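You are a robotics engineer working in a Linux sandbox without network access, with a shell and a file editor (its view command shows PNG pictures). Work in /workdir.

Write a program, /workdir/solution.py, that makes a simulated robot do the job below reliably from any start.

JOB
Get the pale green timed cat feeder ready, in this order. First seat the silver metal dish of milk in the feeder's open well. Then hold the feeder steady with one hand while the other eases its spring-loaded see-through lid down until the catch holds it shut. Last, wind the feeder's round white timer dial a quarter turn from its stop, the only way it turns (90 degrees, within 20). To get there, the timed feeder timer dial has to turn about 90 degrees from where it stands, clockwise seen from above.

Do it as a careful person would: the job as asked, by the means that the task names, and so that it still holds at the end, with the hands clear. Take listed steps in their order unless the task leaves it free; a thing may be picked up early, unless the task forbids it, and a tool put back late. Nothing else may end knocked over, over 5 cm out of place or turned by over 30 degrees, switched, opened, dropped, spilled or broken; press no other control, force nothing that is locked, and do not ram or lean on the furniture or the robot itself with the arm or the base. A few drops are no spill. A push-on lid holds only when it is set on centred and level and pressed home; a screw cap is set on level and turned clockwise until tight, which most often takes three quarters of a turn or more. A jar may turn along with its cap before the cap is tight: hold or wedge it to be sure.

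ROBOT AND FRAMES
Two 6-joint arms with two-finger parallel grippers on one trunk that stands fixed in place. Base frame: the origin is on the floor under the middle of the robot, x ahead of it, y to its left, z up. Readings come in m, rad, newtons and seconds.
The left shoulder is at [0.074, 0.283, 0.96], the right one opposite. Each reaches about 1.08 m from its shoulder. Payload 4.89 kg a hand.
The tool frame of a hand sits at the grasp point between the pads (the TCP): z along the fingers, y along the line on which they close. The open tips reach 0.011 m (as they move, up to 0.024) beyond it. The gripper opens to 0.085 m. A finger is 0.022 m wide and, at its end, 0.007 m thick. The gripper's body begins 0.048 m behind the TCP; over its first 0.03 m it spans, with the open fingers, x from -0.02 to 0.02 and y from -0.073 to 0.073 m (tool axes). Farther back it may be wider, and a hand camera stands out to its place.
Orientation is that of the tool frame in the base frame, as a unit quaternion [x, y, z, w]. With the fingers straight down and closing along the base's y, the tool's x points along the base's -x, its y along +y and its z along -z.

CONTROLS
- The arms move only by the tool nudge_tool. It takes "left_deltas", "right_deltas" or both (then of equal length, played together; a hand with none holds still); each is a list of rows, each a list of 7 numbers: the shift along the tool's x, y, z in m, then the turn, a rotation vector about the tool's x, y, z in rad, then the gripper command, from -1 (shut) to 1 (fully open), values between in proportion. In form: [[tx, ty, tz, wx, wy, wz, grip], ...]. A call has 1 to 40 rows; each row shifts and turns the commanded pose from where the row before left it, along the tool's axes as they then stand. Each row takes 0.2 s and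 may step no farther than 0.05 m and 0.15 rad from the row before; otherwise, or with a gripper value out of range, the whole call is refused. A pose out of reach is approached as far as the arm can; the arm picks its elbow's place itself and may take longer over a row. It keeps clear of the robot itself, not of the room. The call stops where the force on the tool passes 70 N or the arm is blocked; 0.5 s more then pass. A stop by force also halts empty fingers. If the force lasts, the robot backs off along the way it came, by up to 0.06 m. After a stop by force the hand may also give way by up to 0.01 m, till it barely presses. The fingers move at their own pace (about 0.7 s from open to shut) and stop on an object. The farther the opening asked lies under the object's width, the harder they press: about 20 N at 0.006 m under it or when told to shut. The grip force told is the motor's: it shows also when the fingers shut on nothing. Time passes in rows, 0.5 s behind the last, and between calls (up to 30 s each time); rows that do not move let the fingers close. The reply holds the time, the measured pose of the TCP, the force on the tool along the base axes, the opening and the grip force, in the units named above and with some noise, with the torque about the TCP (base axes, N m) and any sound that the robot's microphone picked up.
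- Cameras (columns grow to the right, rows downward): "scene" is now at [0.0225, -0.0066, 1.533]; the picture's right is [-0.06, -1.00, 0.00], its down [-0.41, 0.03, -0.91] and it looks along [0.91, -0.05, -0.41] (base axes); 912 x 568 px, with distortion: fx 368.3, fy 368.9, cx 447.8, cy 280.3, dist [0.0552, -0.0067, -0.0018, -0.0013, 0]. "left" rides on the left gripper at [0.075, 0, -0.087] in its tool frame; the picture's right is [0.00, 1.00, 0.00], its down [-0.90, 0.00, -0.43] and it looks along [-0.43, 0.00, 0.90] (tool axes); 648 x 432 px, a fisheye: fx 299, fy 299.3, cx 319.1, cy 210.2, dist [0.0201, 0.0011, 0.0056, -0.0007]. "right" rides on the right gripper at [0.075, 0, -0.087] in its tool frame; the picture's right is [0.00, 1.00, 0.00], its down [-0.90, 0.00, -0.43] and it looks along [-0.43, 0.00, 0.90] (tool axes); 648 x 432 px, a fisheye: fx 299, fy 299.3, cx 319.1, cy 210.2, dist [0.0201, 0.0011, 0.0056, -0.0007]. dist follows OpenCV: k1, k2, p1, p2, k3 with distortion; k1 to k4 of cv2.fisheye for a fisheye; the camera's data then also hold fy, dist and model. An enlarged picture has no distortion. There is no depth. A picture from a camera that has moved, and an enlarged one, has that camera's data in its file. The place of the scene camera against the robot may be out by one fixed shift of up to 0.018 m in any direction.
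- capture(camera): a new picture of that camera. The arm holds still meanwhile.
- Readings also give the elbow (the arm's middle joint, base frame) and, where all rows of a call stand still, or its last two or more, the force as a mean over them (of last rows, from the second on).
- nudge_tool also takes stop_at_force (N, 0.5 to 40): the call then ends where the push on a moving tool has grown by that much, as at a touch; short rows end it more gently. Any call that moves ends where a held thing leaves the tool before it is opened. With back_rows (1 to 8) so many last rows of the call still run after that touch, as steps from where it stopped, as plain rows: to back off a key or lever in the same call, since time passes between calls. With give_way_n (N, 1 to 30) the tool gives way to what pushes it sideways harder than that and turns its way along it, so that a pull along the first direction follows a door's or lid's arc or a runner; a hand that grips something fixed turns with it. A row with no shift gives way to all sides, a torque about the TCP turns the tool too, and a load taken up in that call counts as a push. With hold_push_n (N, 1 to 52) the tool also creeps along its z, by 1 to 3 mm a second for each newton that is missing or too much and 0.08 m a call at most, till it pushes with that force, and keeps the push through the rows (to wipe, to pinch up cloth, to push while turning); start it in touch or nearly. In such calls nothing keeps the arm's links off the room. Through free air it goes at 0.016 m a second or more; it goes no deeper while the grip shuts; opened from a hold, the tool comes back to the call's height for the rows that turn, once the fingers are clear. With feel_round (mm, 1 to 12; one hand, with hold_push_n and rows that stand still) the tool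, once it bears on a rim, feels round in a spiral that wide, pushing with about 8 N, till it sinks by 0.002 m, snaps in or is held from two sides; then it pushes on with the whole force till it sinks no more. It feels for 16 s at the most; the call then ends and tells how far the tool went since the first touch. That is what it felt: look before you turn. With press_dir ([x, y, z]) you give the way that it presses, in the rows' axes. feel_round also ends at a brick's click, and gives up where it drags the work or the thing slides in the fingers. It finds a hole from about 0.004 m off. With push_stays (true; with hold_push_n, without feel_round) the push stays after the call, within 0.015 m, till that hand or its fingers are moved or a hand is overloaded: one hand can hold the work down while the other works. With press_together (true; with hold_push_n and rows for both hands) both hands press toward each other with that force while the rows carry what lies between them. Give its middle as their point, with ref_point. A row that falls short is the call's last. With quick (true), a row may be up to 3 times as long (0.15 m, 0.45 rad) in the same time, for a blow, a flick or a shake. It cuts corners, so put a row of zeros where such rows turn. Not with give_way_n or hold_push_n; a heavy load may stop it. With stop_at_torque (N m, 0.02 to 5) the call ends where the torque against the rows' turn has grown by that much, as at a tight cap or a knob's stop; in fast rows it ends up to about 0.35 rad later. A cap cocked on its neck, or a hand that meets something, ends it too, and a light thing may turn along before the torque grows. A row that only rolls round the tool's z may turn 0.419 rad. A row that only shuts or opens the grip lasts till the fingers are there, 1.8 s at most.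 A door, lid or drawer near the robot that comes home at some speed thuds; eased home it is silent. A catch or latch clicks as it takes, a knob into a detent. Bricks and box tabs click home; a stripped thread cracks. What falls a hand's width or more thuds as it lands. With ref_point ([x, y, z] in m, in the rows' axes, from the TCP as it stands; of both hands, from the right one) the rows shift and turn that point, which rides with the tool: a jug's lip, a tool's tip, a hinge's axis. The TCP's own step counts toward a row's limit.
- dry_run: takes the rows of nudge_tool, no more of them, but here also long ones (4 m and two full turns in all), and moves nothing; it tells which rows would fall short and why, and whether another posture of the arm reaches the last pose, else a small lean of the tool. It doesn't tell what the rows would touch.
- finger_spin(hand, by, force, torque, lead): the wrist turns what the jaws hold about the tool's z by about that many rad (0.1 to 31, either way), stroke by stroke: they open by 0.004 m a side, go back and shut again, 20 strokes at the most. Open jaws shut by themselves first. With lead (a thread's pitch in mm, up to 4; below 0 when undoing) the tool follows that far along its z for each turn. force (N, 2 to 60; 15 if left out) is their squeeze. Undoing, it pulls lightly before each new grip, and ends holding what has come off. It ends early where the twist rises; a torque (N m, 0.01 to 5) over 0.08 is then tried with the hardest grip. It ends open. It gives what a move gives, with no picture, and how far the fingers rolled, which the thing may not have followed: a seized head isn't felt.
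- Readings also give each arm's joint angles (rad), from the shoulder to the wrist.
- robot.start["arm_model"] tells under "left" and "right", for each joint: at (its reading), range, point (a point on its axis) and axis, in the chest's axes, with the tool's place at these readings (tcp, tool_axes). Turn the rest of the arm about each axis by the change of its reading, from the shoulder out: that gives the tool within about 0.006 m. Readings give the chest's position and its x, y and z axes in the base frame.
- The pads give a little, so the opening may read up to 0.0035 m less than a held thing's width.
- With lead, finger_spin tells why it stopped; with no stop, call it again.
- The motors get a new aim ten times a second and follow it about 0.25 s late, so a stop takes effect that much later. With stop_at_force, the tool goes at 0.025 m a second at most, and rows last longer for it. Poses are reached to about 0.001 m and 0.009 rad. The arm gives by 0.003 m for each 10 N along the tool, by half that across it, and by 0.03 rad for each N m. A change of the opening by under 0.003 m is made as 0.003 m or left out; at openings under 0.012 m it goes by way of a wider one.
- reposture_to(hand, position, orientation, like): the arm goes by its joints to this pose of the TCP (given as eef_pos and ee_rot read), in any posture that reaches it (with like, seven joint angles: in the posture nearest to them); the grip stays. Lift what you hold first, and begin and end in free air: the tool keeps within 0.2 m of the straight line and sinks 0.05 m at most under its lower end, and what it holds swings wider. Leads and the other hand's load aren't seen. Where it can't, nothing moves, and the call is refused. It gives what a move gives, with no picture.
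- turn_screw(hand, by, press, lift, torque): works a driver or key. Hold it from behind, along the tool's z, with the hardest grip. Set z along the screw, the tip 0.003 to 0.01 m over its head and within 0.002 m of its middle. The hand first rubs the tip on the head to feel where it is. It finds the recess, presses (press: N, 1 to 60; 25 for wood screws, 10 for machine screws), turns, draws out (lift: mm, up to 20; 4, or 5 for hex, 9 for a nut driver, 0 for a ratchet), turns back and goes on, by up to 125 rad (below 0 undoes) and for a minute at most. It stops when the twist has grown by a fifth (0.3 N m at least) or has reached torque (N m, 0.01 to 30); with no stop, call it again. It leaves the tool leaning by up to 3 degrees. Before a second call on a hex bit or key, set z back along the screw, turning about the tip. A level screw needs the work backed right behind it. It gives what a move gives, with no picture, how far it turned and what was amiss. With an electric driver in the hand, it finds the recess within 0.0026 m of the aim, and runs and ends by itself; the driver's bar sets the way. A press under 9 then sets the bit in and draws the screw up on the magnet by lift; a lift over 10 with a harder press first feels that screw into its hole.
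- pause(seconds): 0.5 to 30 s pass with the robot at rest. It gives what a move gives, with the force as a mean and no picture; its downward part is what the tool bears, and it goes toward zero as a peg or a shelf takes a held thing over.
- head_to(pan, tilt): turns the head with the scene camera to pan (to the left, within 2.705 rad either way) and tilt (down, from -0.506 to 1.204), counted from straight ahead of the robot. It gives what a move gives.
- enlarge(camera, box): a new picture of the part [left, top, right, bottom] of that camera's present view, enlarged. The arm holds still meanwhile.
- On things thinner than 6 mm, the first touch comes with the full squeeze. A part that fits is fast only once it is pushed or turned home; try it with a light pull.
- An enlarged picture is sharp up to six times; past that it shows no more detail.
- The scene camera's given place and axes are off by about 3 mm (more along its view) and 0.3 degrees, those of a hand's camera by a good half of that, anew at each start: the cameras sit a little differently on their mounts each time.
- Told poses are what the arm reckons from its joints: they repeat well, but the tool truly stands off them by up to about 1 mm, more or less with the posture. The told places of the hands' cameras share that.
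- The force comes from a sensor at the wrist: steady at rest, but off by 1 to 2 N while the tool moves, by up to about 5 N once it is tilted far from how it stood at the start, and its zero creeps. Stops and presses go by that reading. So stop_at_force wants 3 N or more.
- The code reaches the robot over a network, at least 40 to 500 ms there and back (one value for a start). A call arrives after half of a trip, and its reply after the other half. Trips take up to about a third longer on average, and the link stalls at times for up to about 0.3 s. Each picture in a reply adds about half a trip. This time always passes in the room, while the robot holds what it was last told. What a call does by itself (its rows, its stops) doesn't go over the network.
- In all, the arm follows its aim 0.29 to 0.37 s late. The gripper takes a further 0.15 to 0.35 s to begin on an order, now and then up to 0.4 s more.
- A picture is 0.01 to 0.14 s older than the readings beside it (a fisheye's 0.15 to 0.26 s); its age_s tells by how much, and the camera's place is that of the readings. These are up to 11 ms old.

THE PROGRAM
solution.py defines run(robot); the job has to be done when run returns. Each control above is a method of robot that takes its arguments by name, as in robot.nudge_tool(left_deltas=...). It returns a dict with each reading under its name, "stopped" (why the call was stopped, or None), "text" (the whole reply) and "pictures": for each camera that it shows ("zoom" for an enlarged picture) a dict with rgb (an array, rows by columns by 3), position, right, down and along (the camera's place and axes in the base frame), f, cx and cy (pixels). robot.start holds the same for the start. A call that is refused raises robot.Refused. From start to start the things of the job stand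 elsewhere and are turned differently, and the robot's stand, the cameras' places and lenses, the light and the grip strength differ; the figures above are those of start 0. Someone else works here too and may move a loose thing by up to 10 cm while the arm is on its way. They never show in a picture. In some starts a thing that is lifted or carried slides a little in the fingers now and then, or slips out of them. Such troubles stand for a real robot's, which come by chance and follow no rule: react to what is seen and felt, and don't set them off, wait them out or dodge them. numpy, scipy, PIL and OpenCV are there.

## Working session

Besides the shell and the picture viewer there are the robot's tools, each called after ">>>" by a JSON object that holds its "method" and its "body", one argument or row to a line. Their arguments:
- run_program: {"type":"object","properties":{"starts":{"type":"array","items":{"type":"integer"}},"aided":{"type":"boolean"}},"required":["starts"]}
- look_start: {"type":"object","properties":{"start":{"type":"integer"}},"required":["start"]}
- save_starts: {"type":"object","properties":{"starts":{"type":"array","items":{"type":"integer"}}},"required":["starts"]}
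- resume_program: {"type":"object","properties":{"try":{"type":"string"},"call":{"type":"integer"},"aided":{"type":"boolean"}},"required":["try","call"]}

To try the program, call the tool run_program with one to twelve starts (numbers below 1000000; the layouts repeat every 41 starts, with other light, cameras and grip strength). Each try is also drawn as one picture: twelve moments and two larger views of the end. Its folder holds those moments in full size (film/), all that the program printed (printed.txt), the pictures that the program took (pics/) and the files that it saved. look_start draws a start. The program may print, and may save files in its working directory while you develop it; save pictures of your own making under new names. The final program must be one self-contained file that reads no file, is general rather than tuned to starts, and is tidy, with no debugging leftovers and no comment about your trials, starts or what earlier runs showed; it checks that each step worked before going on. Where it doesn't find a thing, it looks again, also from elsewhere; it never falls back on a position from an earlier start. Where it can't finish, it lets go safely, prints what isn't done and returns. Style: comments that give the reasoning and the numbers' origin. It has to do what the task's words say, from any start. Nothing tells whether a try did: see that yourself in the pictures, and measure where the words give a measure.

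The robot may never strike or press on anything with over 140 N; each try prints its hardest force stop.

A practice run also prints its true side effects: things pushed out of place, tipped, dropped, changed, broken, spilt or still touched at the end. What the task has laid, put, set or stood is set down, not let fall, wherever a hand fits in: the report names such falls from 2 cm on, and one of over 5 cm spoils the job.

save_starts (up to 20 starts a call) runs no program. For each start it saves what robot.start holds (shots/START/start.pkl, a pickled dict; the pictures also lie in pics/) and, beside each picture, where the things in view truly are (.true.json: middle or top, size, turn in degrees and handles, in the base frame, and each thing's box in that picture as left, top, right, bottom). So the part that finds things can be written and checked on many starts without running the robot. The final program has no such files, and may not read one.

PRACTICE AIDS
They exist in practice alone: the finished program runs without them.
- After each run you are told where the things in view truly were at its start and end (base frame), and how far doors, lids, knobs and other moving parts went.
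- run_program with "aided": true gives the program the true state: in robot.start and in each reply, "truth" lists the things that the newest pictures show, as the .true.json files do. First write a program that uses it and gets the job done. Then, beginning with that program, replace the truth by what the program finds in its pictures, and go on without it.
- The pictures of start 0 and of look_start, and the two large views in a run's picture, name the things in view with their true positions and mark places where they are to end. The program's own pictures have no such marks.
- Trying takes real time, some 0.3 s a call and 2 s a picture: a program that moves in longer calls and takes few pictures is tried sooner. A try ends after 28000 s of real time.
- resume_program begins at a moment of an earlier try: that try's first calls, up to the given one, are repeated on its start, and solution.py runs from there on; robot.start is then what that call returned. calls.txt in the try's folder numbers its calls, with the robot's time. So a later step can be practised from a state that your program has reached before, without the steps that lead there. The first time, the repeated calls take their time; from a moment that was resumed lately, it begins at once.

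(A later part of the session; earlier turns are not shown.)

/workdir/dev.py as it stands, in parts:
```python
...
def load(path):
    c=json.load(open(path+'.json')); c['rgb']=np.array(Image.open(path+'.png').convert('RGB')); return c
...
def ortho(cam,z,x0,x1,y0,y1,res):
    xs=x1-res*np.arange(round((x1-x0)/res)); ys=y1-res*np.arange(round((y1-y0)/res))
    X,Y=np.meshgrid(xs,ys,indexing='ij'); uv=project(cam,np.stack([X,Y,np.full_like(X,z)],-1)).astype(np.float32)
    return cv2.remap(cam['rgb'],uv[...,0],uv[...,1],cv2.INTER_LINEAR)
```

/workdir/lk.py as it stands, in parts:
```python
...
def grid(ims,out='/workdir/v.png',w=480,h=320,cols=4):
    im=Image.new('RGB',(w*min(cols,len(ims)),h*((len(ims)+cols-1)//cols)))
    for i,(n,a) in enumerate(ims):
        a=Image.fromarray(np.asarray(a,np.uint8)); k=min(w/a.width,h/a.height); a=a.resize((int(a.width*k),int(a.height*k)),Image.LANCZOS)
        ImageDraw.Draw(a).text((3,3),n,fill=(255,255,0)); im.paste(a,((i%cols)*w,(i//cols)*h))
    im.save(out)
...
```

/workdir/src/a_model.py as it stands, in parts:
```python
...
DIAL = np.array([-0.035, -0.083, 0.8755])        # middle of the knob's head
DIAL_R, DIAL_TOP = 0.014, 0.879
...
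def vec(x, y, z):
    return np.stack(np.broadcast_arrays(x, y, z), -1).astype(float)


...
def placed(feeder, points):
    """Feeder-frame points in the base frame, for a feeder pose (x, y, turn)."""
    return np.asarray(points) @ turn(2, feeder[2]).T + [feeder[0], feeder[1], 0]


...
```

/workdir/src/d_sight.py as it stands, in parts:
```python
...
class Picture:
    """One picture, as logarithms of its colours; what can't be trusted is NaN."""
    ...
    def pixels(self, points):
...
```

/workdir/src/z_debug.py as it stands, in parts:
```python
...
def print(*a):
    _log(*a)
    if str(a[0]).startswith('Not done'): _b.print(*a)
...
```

```bash
cd /workdir && ls && ls runs runs/010 runs/010/* | head -120 && cat offl.py ps.py ps2.py lk.py
```

```text
build.sh
corner_test.py
corners.pkl
dev.py
dish.txt
lib0.py
lid.txt
lk.py
m0.png
m1.png
m2.png
m3.png
mont.py
o1.txt
o2.txt
offl.py
pics
ps.py
ps2.py
runs
shots
solution.py
src
start0
t1.py
t2.py
t3.py
tab.py
v.png
v0.png
v1.png
runs:
002_start1
004_start0
005_start0
006_start0
007_start0
008_start1
009_start1
010_start0
010_start2
010_start21
010_start34
010_start6
010_start8
import sys,time,pickle
exec(open('/workdir/src/a_model.py').read()+open('/workdir/src/b_plan.py').read())
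import dev
def layout(s):
    T=dev.truth(s); st=dev.start(s); f=T['timed feeder']; d=T['feeder dish']['centre']
    c=np.array(pickle.load(open('/workdir/corners.pkl','rb'))[s])+[-0.014,0.006]
    return {h:Arm(h,st) for h in HANDS},np.array([*f['centre'][:2],rad(f['yaw'])]),np.array([d[0],d[1],SCALE_Z]),c,st
np.set_printoptions(precision=2,suppress=True,linewidth=200)
if __name__=='__main__':
  what=sys.argv[1]
  for s in (map(int,sys.argv[2:]) if len(sys.argv)>2 else range(40)):
    arms,F,D,C,st=layout(s); rng=np.random.default_rng(0); t=time.time()
    if what=='ik':
        for h in HANDS:
            p=np.array(st[h+'_eef_pos']);R=Rotation.from_quat(st[h+'_ee_rot']).as_matrix()
            q,sp=arms[h].solve(p,R); print(q,st[h+'_joint angles'])
            R=pointing(0.3,0.5,1.0); q,sp=arms[h].solve(p,R); p2,R2=arms[h].pose(q); print(np.abs(p2-p).max(),np.abs(R2-R).max())
    if what=='dial':
        r={(h,n):plan_dial(arms[h],F,C,rad(n),rng) for n in (100,55,40) for h in HANDS}
    if what=='dish':
        ro=plan_routes(D,F,C,rng); r={(h,k,i):plan_dish(arms[h],k,ro[i],D,F,C,rng) for i in range(len(ro)) for h in HANDS for k in (1,-1)}
    if what=='lid':
        r={h:plan_lid(arms[h],arms[OTHER[h]],LID_OPEN,F,C,rng) for h in HANDS}
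    if what=='draw':
        r={h:plan_lid(arms[h],arms[OTHER[h]],LID_DRAWN,F,C,rng) for h in HANDS}
        for h in HANDS: r['d'+h]=plan_draw(arms[OTHER[h]],arms[h].posture(*hold_pose(r[h].values,F),0),F,C,rng); print(r['d'+h].values)
    if what!='ik':
        b=min(r,key=lambda k:r[k].cost)
        print(s,round(np.degrees(F[2])),' '.join(f'{v.cost:.1f}/{v.worst:.2f}' for v in r.values()),'|',b,r[b].values,f'{time.time()-t:.1f}s',flush=True)
import sys,time,pickle,glob
exec(''.join(open(f'/workdir/src/{n}.py').read() for n in ('a_model','b_plan','c_rig','d_sight')))
np.set_printoptions(precision=1,suppress=True,linewidth=200)
from lk import grid
def load(f,key='pic'):
    L=pickle.load(open(f,'rb')); st=L['state']; p=Picture(L[key])
    for h in HANDS:
        a=Arm(h,st); p.hide_arm(a.posture(np.array(st[h+'_eef_pos']),Rotation.from_quat(st[h+'_ee_rot']).as_matrix(),np.clip(st[h+'_grip_width'],0,JAW_MAX)))
    T=L['truth']; F=T.get('timed feeder'); F=None if F is None else np.array([*F['centre'][:2],rad(F['yaw'])])
    D=T.get('feeder dish'); D=None if D is None else np.array(D['centre'])-[0,0,0.02]
    return L,p,F,D
def draw(p,L,key,pts,ok=None):
    im=L[key]['rgb'].copy(); m=np.isnan(p.logs[...,0]); im[m]=im[m]//2+np.uint8([0,0,90])
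    for i,(u,v) in enumerate(p.pixels(pts)):
        if ok is None or np.isfinite(ok[i]): cv2.circle(im,(int(round(u)),int(round(v))),2,(255,0,255) if ok is None or ok[i]>0.35 else (255,0,0),-1)
    return im
if __name__=='__main__':
  rng=np.random.default_rng(0); ims=[]
  for f in [f for p in sys.argv[2:] for f in sorted(glob.glob(p))]:
    L,p,F,D=load(f); t=time.time()
    if sys.argv[1]=='feeder' and F is not None:
        if D is not None and D[2]>0.86: p.hide(D+np.vstack([ring(DISH_R+0.004,16)+UP*DISH_HEIGHT,ring(DISH_FOOT_R+0.004,16)]))
        near=F+rng.normal(0,1,3)*[0.04,0.04,0.1]
        c=near+lattice(np.arange(-.12,.121,.02),np.arange(-.12,.121,.02),np.arange(-.6,.61,.15))
        r=fit_feeder(p,c,((0.02,12),(0.008,5),(0.003,2),(0.0012,1)),rng)
        e=STAT['pose']-F
        print(f[5:-4],r is not None,'err',e[:2]*1000,round(np.degrees(e[2]),1),'share %.2f firm %.1f n %d'%(STAT['share'],STAT['firm'],STAT['n']),f'{time.time()-t:.1f}s')
        ims.append((f[5:],draw(p,L,'pic',placed(STAT['pose'],EDGE_POINTS),feeder_contrast(p,STAT['pose'][None],0.0024)[0])))
    if sys.argv[1]=='dish' and D is not None:
        near=D+UP*DISH_HEIGHT+rng.normal(0,1,3)*[0.03,0.03,0.005]
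        c=np.r_[near,0,0]+lattice(np.arange(-.12,.121,.006),np.arange(-.12,.121,.006),np.arange(-.03,.031,.015),[0],[0])
        r=fit_dish(p,c,[.6,.6,.8,6,6],((0.005,12),(0.0025,4),(0.001,2)),rng)
        e=STAT['pose'][:3]-D-UP*DISH_HEIGHT
        print(f[5:-4],r is not None,'err',e*1000,np.degrees(STAT['pose'][3:]),'share %.2f unlike %.1f n %d mean %.2f'%(STAT['share'],STAT['unlike'],STAT['n'],STAT['mean']),f'{time.time()-t:.1f}s')
        ims.append((f[5:],draw(p,L,'pic',STAT['pose'][:3]+DISH_R*RIM@dish_axes(STAT['pose']).T)))
  grid(ims[:12])
from ps import *
import dev
rng=np.random.default_rng(0)
items=[]
for a in sys.argv[1:]:
    if a.isdigit():
        st=dev.start(a); T=dev.truth(a); p=Picture(st['pictures']['scene']); w=p
        for h in HANDS: p.hide_arm(Arm(h,st).posture(np.array(st[h+'_eef_pos']),Rotation.from_quat(st[h+'_ee_rot']).as_matrix(),JAW_MAX))
        F=np.array([*T['timed feeder']['centre'][:2],rad(T['timed feeder']['yaw'])]); D=np.array(T['feeder dish']['centre'])-[0,0,.02]
    else:
        L,p,F,D=load(a,'zoom'); w=load(a)[1]
    t=time.time()
    f,d=survey(p,rng); S=dict(STAT); c=find_corner(w,F)
    e=None if f is None else np.r_[(f-F)[:2]*1000,np.degrees(wrap(f[2]-F[2]))]
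    print(a[-38:-22] or a,e,None if d is None else (d-D)[:2]*1000,'firm %.1f dish share %.2f mean %.2f'%(S['firm'],S['share'],S['mean']),None if c is None or f is None else np.round((c-(f-F)[:2])*1000),'%.2f %.2f %.1fs'%(STAT['rise'],STAT['fall'],time.time()-t))
import sys,pickle,glob,numpy as np,cv2
from PIL import Image,ImageDraw
def grid(ims,out='/workdir/v.png',w=480,h=320,cols=4):
    im=Image.new('RGB',(w*min(cols,len(ims)),h*((len(ims)+cols-1)//cols)))
    for i,(n,a) in enumerate(ims):
        a=Image.fromarray(np.asarray(a,np.uint8)); k=min(w/a.width,h/a.height); a=a.resize((int(a.width*k),int(a.height*k)),Image.LANCZOS)
        ImageDraw.Draw(a).text((3,3),n,fill=(255,255,0)); im.paste(a,((i%cols)*w,(i//cols)*h))
    im.save(out)
if __name__=='__main__':
    fs=[f for p in sys.argv[2:] for f in sorted(glob.glob(p))]
    grid([(f[5:],pickle.load(open(f,'rb'))[sys.argv[1]]['rgb']) for f in fs])ls: cannot access 'runs/010': No such file or directory
ls: cannot access 'runs/010/*': No such file or directory
```

```bash
cd /workdir && ls runs/010_start0 runs/010_start0/pics | head -80 && cat runs/010_start0/log.txt && cat dev.py corner_test.py && cat shots/0/pics/000_scene.true.json | head -150
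```

```text
runs/010_start0:
calls.txt
film
film.png
log.txt
look_00_survey_scene.pkl
look_01_feeder_left.pkl
look_02_dish_left.pkl
look_03_feeder_left.pkl
look_04_dish_left.pkl
look_05_feeder_left.pkl
look_06_dish_left.pkl
look_07_feeder_right.pkl
look_08_feeder_left.pkl
pics
printed.txt
solution.py

runs/010_start0/pics:
000_left.json
000_left.png
000_right.json
000_right.png
000_scene.json
000_scene.png
005_scene.json
005_scene.png
006_zoom.json
006_zoom.png
008_left.json
008_left.png
009_zoom.json
009_zoom.png
013_left.json
013_left.png
014_zoom.json
014_zoom.png
022_left.json
022_left.png
023_zoom.json
023_zoom.png
024_left.json
024_left.png
025_zoom.json
025_zoom.png
033_left.json
033_left.png
034_zoom.json
034_zoom.png
035_left.json
035_left.png
036_zoom.json
036_zoom.png
042_right.json
042_right.png
043_zoom.json
043_zoom.png
062_left.json
062_left.png
063_zoom.json
063_zoom.png
2.2 travel<park l 7 [0.45 0.4  1.15] w 0.0852 F [-1.1, -0.3, 0.6] Fo [-0.3, 0.1, -0.1]  
4.8 travel<park r 9 [ 0.45 -0.4   1.15] w 0.0852 F [-1.0, 0.8, 0.9] Fo [-0.9, -0.5, 0.4]  
   dish [0.846, -0.1, 0.838] 0
9.9 travel<view l 13 [0.822 0.232 1.06 ] w 0.0852 F [-0.8, -0.4, -0.8] Fo [-0.7, 0.5, 0.9]  
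   plan ('left', 1, 0) (1.11, 0.7, array([ 2.226,  2.209, -0.077, -0.025, -0.003,  0.026,  0.074,  0.007, -0.05 ]))
16.7 set_jaw<travel l 1 [0.822 0.232 1.06 ] w 0.0296 F [-1.2, -0.4, 0.0] Fo [-0.8, 0.4, 0.9]  
19.2 travel<take_dish l 9 [ 0.79  -0.038  0.925] w 0.0296 F [-0.2, -0.1, 0.4] Fo [-1.0, 0.7, 0.6]  
   dish [0.846, -0.1, 0.838] 0
20.9 take_dish<seat_dish l 3 [ 0.797 -0.043  0.897] w 0.0296 F [-0.3, -0.4, -0.1] Fo [-1.0, 0.7, 0.6]  
23.7 take_dish<seat_dish l 10 [ 0.807 -0.051  0.859] w 0.0296 F [-0.6, -0.3, 0.0] Fo [-0.6, 0.6, 0.7]  
25.2 set_jaw<take_dish l 1 [ 0.807 -0.051  0.859] w 0.0032 F [-0.3, -0.5, 0.3] Fo [-1.0, 0.7, 0.7]  
26.8 carry_dish<seat_dish l 4 [ 0.807 -0.051  0.88 ] w 0.0032 F [-0.2, -0.2, -0.9] Fo [-0.8, 0.5, 0.5]  
31.4 carry_dish<seat_dish l 19 [0.881 0.266 0.923] w 0.0032 F [-0.6, -0.5, -0.7] Fo [-0.7, 0.4, 0.7]  
   dish [0.917, 0.216, 0.904] 2
33.2 lower_dish<seat_dish l 2 [0.882 0.264 0.923] w 0.0032 F [-0.8, -0.3, -0.7] Fo [-0.7, 0.7, 0.6]  
36.8 lower_dish<seat_dish l 14 [0.882 0.265 0.862] w 0.0032 F [-0.6, -0.4, -0.1] Fo [-0.7, 0.3, 0.7]  
39.6 lower_dish<seat_dish l 16 [0.882 0.265 0.852] w 0.0032 F [0.0, -0.3, 1.2] Fo [-0.6, 0.3, 0.5] TOUCH 
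41.0 set_jaw<release_dish l 1 [0.882 0.265 0.852] w 0.0128 F [-0.3, -0.9, 1.5] Fo [-0.6, 0.6, 0.7]  
42.8 back_off<release_dish l 5 [0.866 0.278 0.919] w 0.0128 F [-0.4, -0.5, 0.4] Fo [-0.9, 0.5, 0.9]  
   dish [0.918, 0.215, 0.831] 0
   plan right (0.27, 0.74, array([ 0.011, -0.106, -0.027,  0.716, -1.686,  2.178, -0.075,  0.137, -0.911,  0.944, -1.816,  0.064, -0.036, -0.598, -0.186,  0.409]))
51.5 travel<park l 15 [0.449 0.399 1.149] w 0.0128 F [-1.2, -0.2, -0.3] Fo [-0.7, 0.5, 0.9]  
53.5 set_jaw<travel r 1 [ 0.45 -0.4   1.15] w 0.0 F [-0.8, 0.4, 0.8] Fo [-1.3, -0.4, -0.3]  
58.8 travel<hold_feeder r 23 [0.76  0.208 0.923] w 0.0 F [-1.4, -0.1, 1.3] Fo [-0.6, -0.1, -0.3]  
60.7 hold_feeder<shut_lid r 4 [0.76  0.207 0.896] w 0.0 F [-1.9, 0.3, 1.7] Fo [-0.8, -0.2, -0.4]  
63.5 hold_feeder<shut_lid r 15 [0.76  0.207 0.883] w 0.0 F [-1.9, 0.2, 2.2] Fo [-1.0, -0.1, -0.4] TOUCH 
65.2 hold_feeder<shut_lid r 5 [0.76  0.207 0.883] w 0.0 F [-2.0, -0.7, 8.0] Fo [-0.8, -0.2, -0.4]  
66.6 set_jaw<travel l 1 [0.449 0.398 1.15 ] w 0.0 F [-0.6, -0.3, -0.2] Fo [-2.1, -0.6, 8.0]  
71.1 travel<ease_lid l 19 [1.032 0.347 1.028] w 0.0 F [-0.9, -0.1, 1.1] Fo [-3.2, -0.4, 8.6]  
74.8 ease_lid<shut_lid l 15 [1.066 0.304 0.986] w 0.0 F [-1.4, -0.1, 0.8] Fo [-2.3, -0.8, 8.2]  
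79.4 ease_lid<shut_lid l 19 [0.895 0.244 0.896] w 0.0 F [0.2, 0.7, 0.9] Fo [0.8, 0.2, 7.8]  {'heard': 'click'}
81.8 ease_lid<shut_lid l 10 [0.896 0.243 0.889] w 0.0 F [1.4, 0.2, 2.8] Fo [0.8, -0.6, 7.8] TOUCH 
83.4 ease_lid<shut_lid l 4 [0.895 0.24  0.927] w 0.0 F [0.5, -0.1, 1.1] Fo [0.4, -0.6, 7.5]  
87.4 travel<park l 16 [0.452 0.401 1.151] w 0.0 F [-0.9, -0.4, 0.2] Fo [0.8, -2.2, 7.4]  
88.9 shut_lid<<module> r 4 [0.76  0.207 0.918] w 0.0 F [-2.1, 0.4, 0.4] Fo [-0.9, -0.3, 0.2]  
   plan left (0.0, 1.1, array([-0.87,  0.  ]))
94.5 travel<park r 23 [ 0.451 -0.4    1.15 ] w 0.0 F [-0.6, 0.8, 0.3] Fo [-1.3, -0.5, 0.2]  
97.9 travel<take_dial l 13 [0.792 0.252 0.94 ] w 0.046 F [0.0, -0.1, -0.5] Fo [-0.7, 0.5, 0.7]  
   FEEDER MOVED [ 0.876  0.218 -1.571] [ 0.878  0.215 -1.588]
99.7 take_dial<wind_dial l 3 [0.795 0.251 0.921] w 0.046 F [-0.1, 0.1, -0.1] Fo [-1.0, 0.5, 0.5]  
102.0 take_dial<wind_dial l 8 [0.796 0.252 0.891] w 0.046 F [0.4, -0.1, 0.2] Fo [-0.9, 0.7, 0.8]  
104.2 set_jaw<take_dial l 1 [0.796 0.252 0.891] w 0.0276 F [-1.7, -0.9, 0.1] Fo [-0.9, 0.5, 0.5]  
107.8 wind_dial<<module> l 14 [0.795 0.252 0.891] w 0.0276 F [-3.3, 0.4, 0.0] Fo [-1.1, 0.5, 0.6]  
110.1 wind_dial<<module> l 4 [0.795 0.252 0.941] w 0.046 F [-0.3, 0.7, 0.0] Fo [-1.0, 0.7, 0.7]  
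import numpy as np, json, pickle, cv2
from PIL import Image
def project(cam,P):
    P=np.asarray(P,float); d=P-np.asarray(cam['position'])
    x,y,z=d@np.asarray(cam['right']),d@np.asarray(cam['down']),d@np.asarray(cam['along'])
    m=cam.get('model'); fy=cam.get('fy',cam['f'])
    if m=='fisheye':
        r=np.hypot(x,y)+1e-12; t=np.arctan2(r,z); k=cam['dist']
        s=t*(1+k[0]*t**2+k[1]*t**4+k[2]*t**6+k[3]*t**8)/r; a,b=x*s,y*s
    else:
        z=np.maximum(z,1e-3); a,b=x/z,y/z
        if m=='radial':
            k1,k2,p1,p2,k3=cam['dist']; r2=np.minimum(a*a+b*b,4); g=1+k1*r2+k2*r2**2+k3*r2**3
            a,b=a*g+2*p1*a*b+p2*(r2+2*a*a),b*g+p1*(r2+2*b*b)+2*p2*a*b
    return np.stack([cam['cx']+cam['f']*a,cam['cy']+fy*b],-1)
def ray(cam,uv):
    uv=np.asarray(uv,float).reshape(-1,1,2); K=np.array([[cam['f'],0,cam['cx']],[0,cam.get('fy',cam['f']),cam['cy']],[0,0,1]])
    m=cam.get('model')
    if m=='fisheye': n=cv2.fisheye.undistortPoints(uv,K,np.array(cam['dist'],float))
    else: n=cv2.undistortPoints(uv,K,np.array(cam['dist'],float) if m else None)
    n=n.reshape(-1,2); d=n[:,:1]*np.array(cam['right'])+n[:,1:]*np.array(cam['down'])+np.array(cam['along'])
    return d/np.linalg.norm(d,axis=1)[:,None]
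def onz(cam,uv,z):
    d=ray(cam,uv); p=np.array(cam['position']); return p+d*((z-p[2])/d[:,2])[:,None]
def load(path):
    c=json.load(open(path+'.json')); c['rgb']=np.array(Image.open(path+'.png').convert('RGB')); return c
def start(s): return pickle.load(open(f'/workdir/shots/{s}/start.pkl','rb'))
def truth(s):
    T={}
    for c in ('scene','left','right'):
        try: d=json.load(open(f'/workdir/shots/{s}/pics/000_{c}.true.json'))
        except: continue
        for t in d['things']: T.setdefault(t['name'],t)
    return T
def ortho(cam,z,x0,x1,y0,y1,res):
    xs=x1-res*np.arange(round((x1-x0)/res)); ys=y1-res*np.arange(round((y1-y0)/res))
    X,Y=np.meshgrid(xs,ys,indexing='ij'); uv=project(cam,np.stack([X,Y,np.full_like(X,z)],-1)).astype(np.float32)
    return cv2.remap(cam['rgb'],uv[...,0],uv[...,1],cv2.INTER_LINEAR)
from dev import *
def sample(c,P):
    uv=project(c,P).astype(np.float32)
    return cv2.remap(np.log(c['rgb'].astype(np.float32)+8),uv[...,0],uv[...,1],cv2.INTER_LINEAR,borderMode=cv2.BORDER_REPLICATE)
def step(v,n):
    k=np.r_[np.ones(n),-np.ones(n)]/n
    r=np.convolve(v,k,'valid'); i=r.argmax(); return i+n-0.5,r[i]
res={}
for s in range(40):
    c=start(s)['pictures']['scene']; T=truth(s); f=T['timed feeder']['centre']
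    xs=np.arange(0.45,0.9,0.003); ys=np.arange(f[1]-0.45,f[1]-0.1,0.01)
    X,Y=np.meshgrid(xs,ys,indexing='ij'); L=sample(c,np.stack([X,Y,0*X+0.775],-1))
    i,a=step(np.median(L[...,0]-L[...,2],1),6); fx=0.45+0.003*i
    ys=np.arange(f[1]-0.15,f[1]+0.35,0.003); zs=np.arange(0.62,0.73,0.01)
    Y,Z=np.meshgrid(ys,zs,indexing='ij'); L=sample(c,np.stack([0*Y+fx+0.02,Y,Z],-1))
    i,b=step(-np.median(L[...,2],1),8); ly=ys[0]+0.003*i
    res[s]=(fx,ly)
    print(s,round(fx,3),round(ly,3),round(a,2),round(b,2),'feeder rel',np.round([f[0]-fx,f[1]-ly],3),T['timed feeder']['tilt'],T.get('cat basket',{}).get('centre'),T.get('cat basket',{}).get('size'))
pickle.dump(res,open('corners.pkl','wb'))
{"time_s": 0.0, "things": [{"name": "feeder dish", "centre": [0.846, -0.1, 0.838], "size": [0.126, 0.123, 0.041], "yaw": -90.0, "tilt": 0, "foot_top_z": [0.818, 0.859], "box": [448, 367, 494, 406]}, {"name": "timed feeder well", "top": [0.916, 0.218, 0.811], "size": [0.15, 0.14], "yaw": -90.0}, {"name": "timed feeder", "centre": [0.876, 0.218, 0.83], "size": [0.17, 0.25, 0.061], "yaw": -90.0, "tilt": 0, "foot_top_z": [0.8, 0.861], "box": [311, 352, 392, 431]}, {"name": "timed feeder lid", "centre": [1.018, 0.217, 0.942], "handles": [[1.033, 0.129, 1.001]], "moves": "turns", "axis": [0.0, 1.0, 0.0], "pivot": [0.997, 0.218, 0.865], "now": 105.0, "shut_open": [0.0, 105.0], "box": [330, 300, 391, 352]}, {"name": "timed feeder timer dial", "centre": [0.793, 0.253, 0.872], "handles": [[0.793, 0.253, 0.874]], "moves": "turns", "axis": [0.0, 0.0, -1.0], "pivot": [0.793, 0.253, 0.861], "now": 0.0, "shut_open": [0.0, 240.0], "box": [329, 392, 341, 401]}]}
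```

```bash
cd /workdir && cat > o_corner.py <<'E'
from dev import *
import sys
from lk import grid
ims=[]
for s in (0,2,21,34):
    L=pickle.load(open(f'runs/010_start{s}/look_01_feeder_left.pkl','rb'))
    im=ortho(L['pic'],0.8,0.5,1.25,-0.5,0.5,0.001).copy()
    for x in np.arange(0.5,1.25,0.05):
        r=int((1.25-x)/0.001); cv2.line(im,(0,r),(1000,r),(255,0,0),1); cv2.putText(im,'%.2f'%x,(0,r),0,0.6,(255,255,0),2)
    for y in np.arange(-0.5,0.5,0.05):
        r=int((0.5-y)/0.001); cv2.line(im,(r,0),(r,750),(255,0,0),1); cv2.putText(im,'%.2f'%y,(r,20),0,0.4,(255,255,0),1)
    ims.append((str(s),im)); print(s,pickle.load(open('corners.pkl','rb'))[s])
grid(ims,w=1000,h=750,cols=2)
E
python3 o_corner.py; python3 ps2.py runs/010_start{0,2,21,34}/look_00_survey_scene.pkl
```

```text
0 (np.float64(0.7155), np.float64(0.2855))
2 (np.float64(0.6705), np.float64(0.3175))
21 (np.float64(0.7245), np.float64(0.1985))
34 (np.float64(0.7185), np.float64(0.3165))
ns/010_start0/lo [-16.5 -19.4  -0.6] [-16.8 -17.6] firm 12.3 dish share 1.00 mean 0.97 [732. 306.] 0.45 1.40 1.1s
ns/010_start2/lo [-5.3 12.5 -0.4] [-8.   9.7] firm 6.1 dish share 1.00 mean 0.98 [679. 306.] 0.48 1.45 1.2s
s/010_start21/lo [-9.  -6.7  0.8] [-6.6 -5.8] firm 9.5 dish share 1.00 mean 0.96 [734. 203.] 0.45 1.31 1.2s
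s/010_start34/lo [-13.7  11.7  -0.1] [-13.6  12.3] firm 12.6 dish share 1.00 mean 0.97 [732. 306.] 0.49 1.45 1.2s
```

View /workdir/v.png

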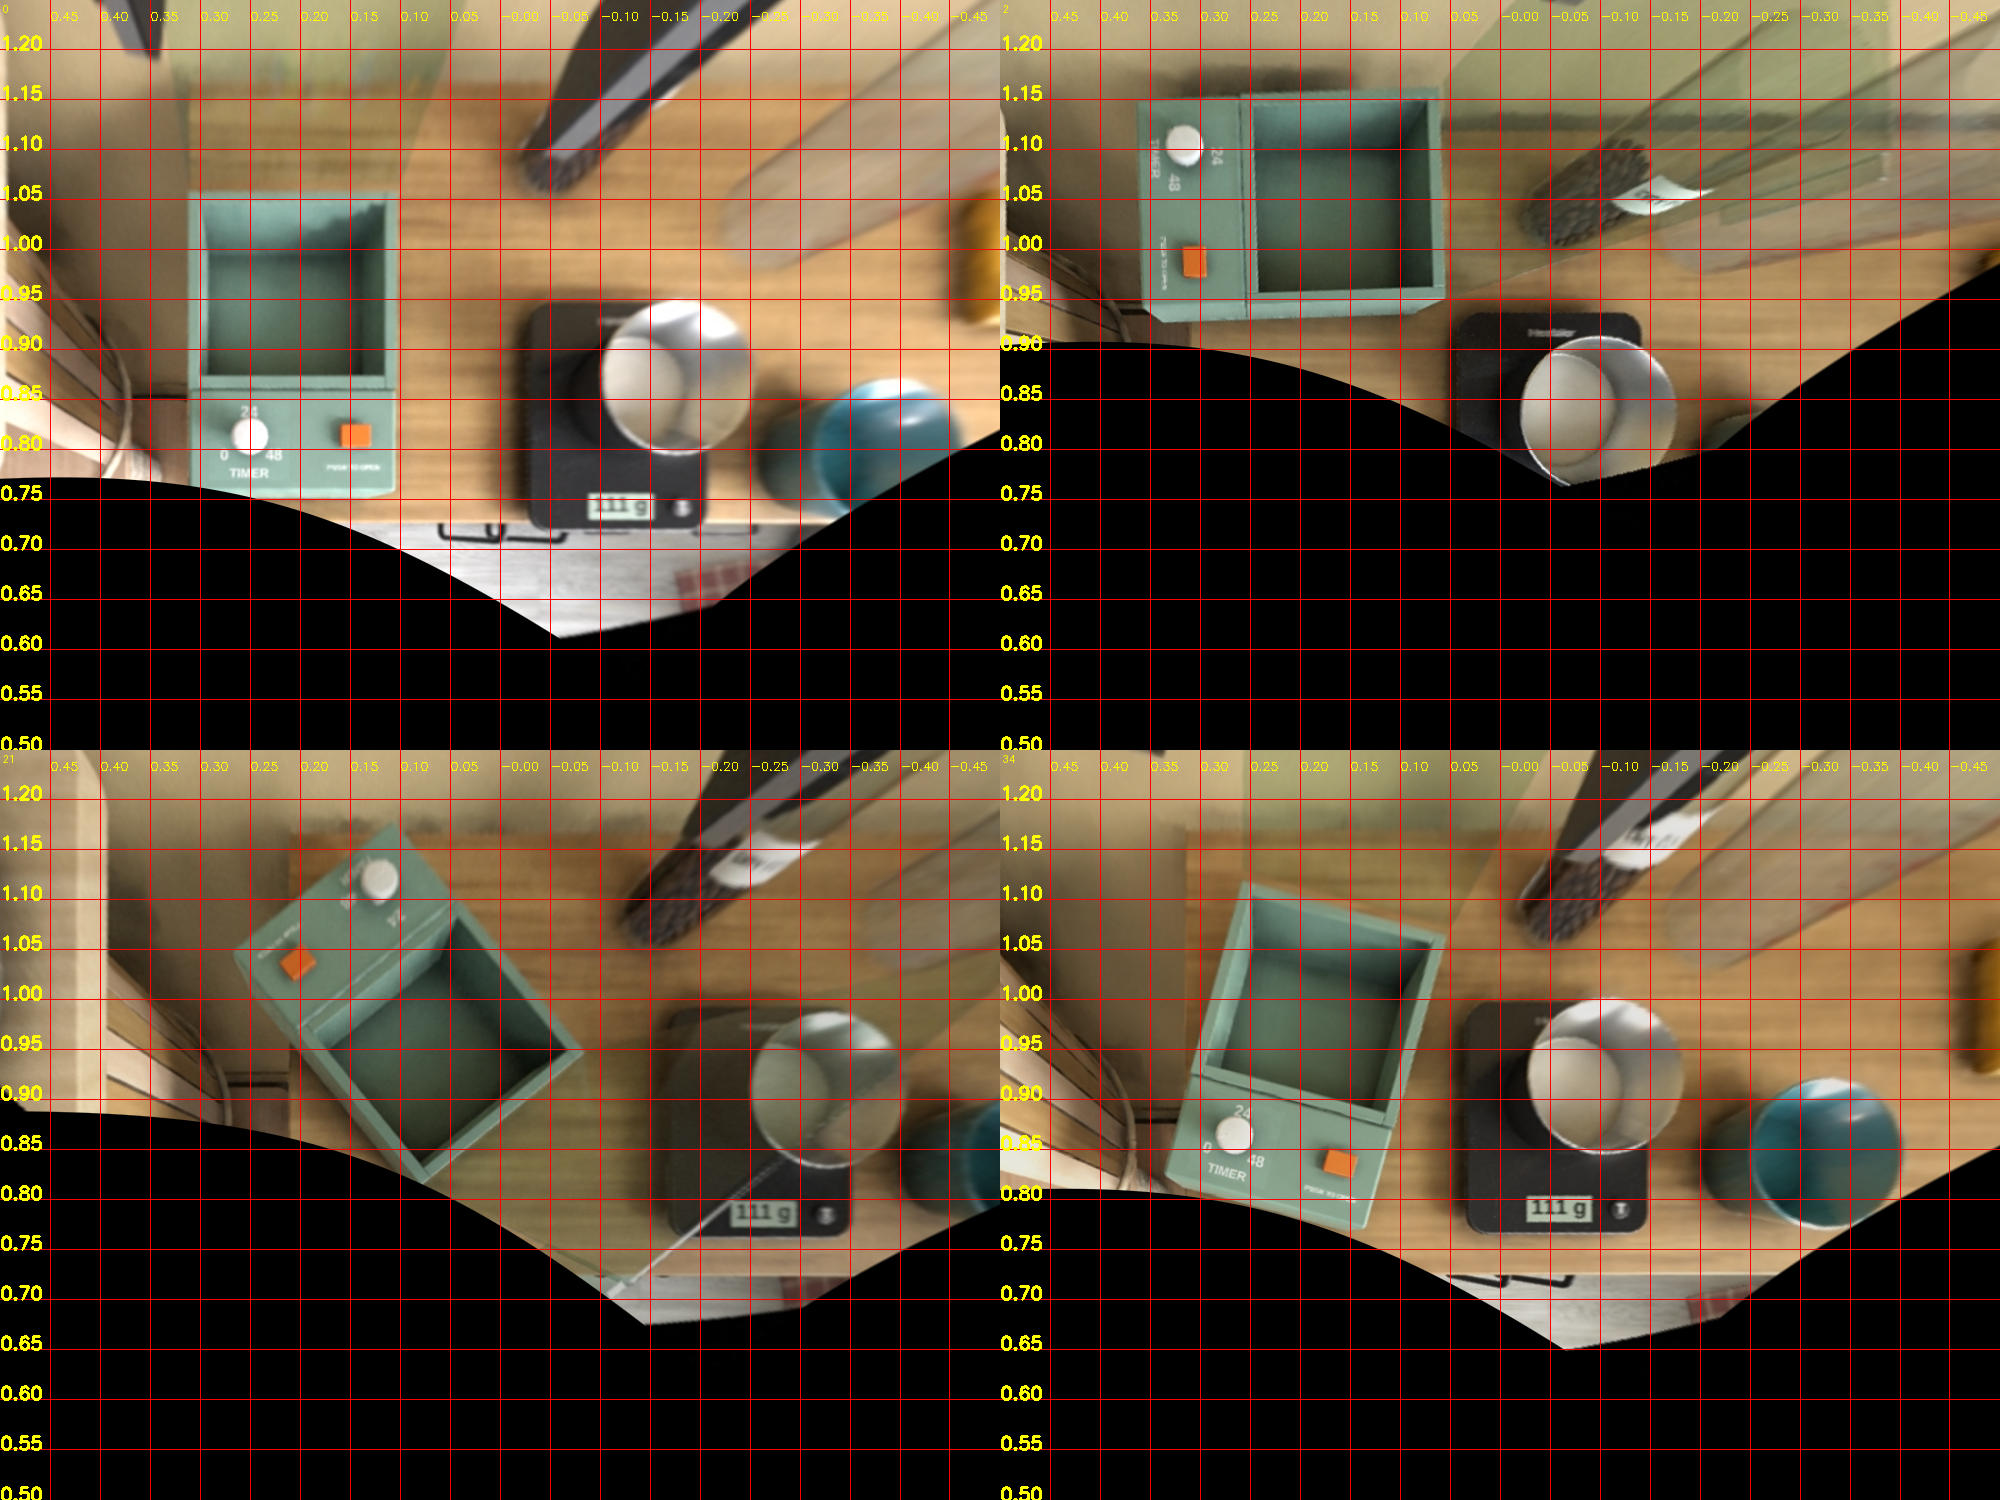

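```bash
cd /workdir && cat > o_dial.py <<'E'
from ps import *
ims=[]
for s in (0,2,6,8,21,34):
    f=sorted(glob.glob(f'runs/010_start{s}/look_*_feeder_*.pkl'))[-1]
    L,p,F,D=load(f); p=Picture(L['pic'])
    g=np.arange(-0.035,0.035,0.0002); X,Y=np.meshgrid(g,-g)
    uv=p.pixels(placed(F,vec(X+DIAL[0],Y+DIAL[1],DIAL_TOP))).astype(np.float32)
    ims.append((str(s),cv2.remap(L['pic']['rgb'],uv[...,0],uv[...,1],cv2.INTER_CUBIC)))
    ims.append((str(s),L['pic']['rgb']))
grid(ims)
E
python3 o_dial.py
```

```text
(no output)
```

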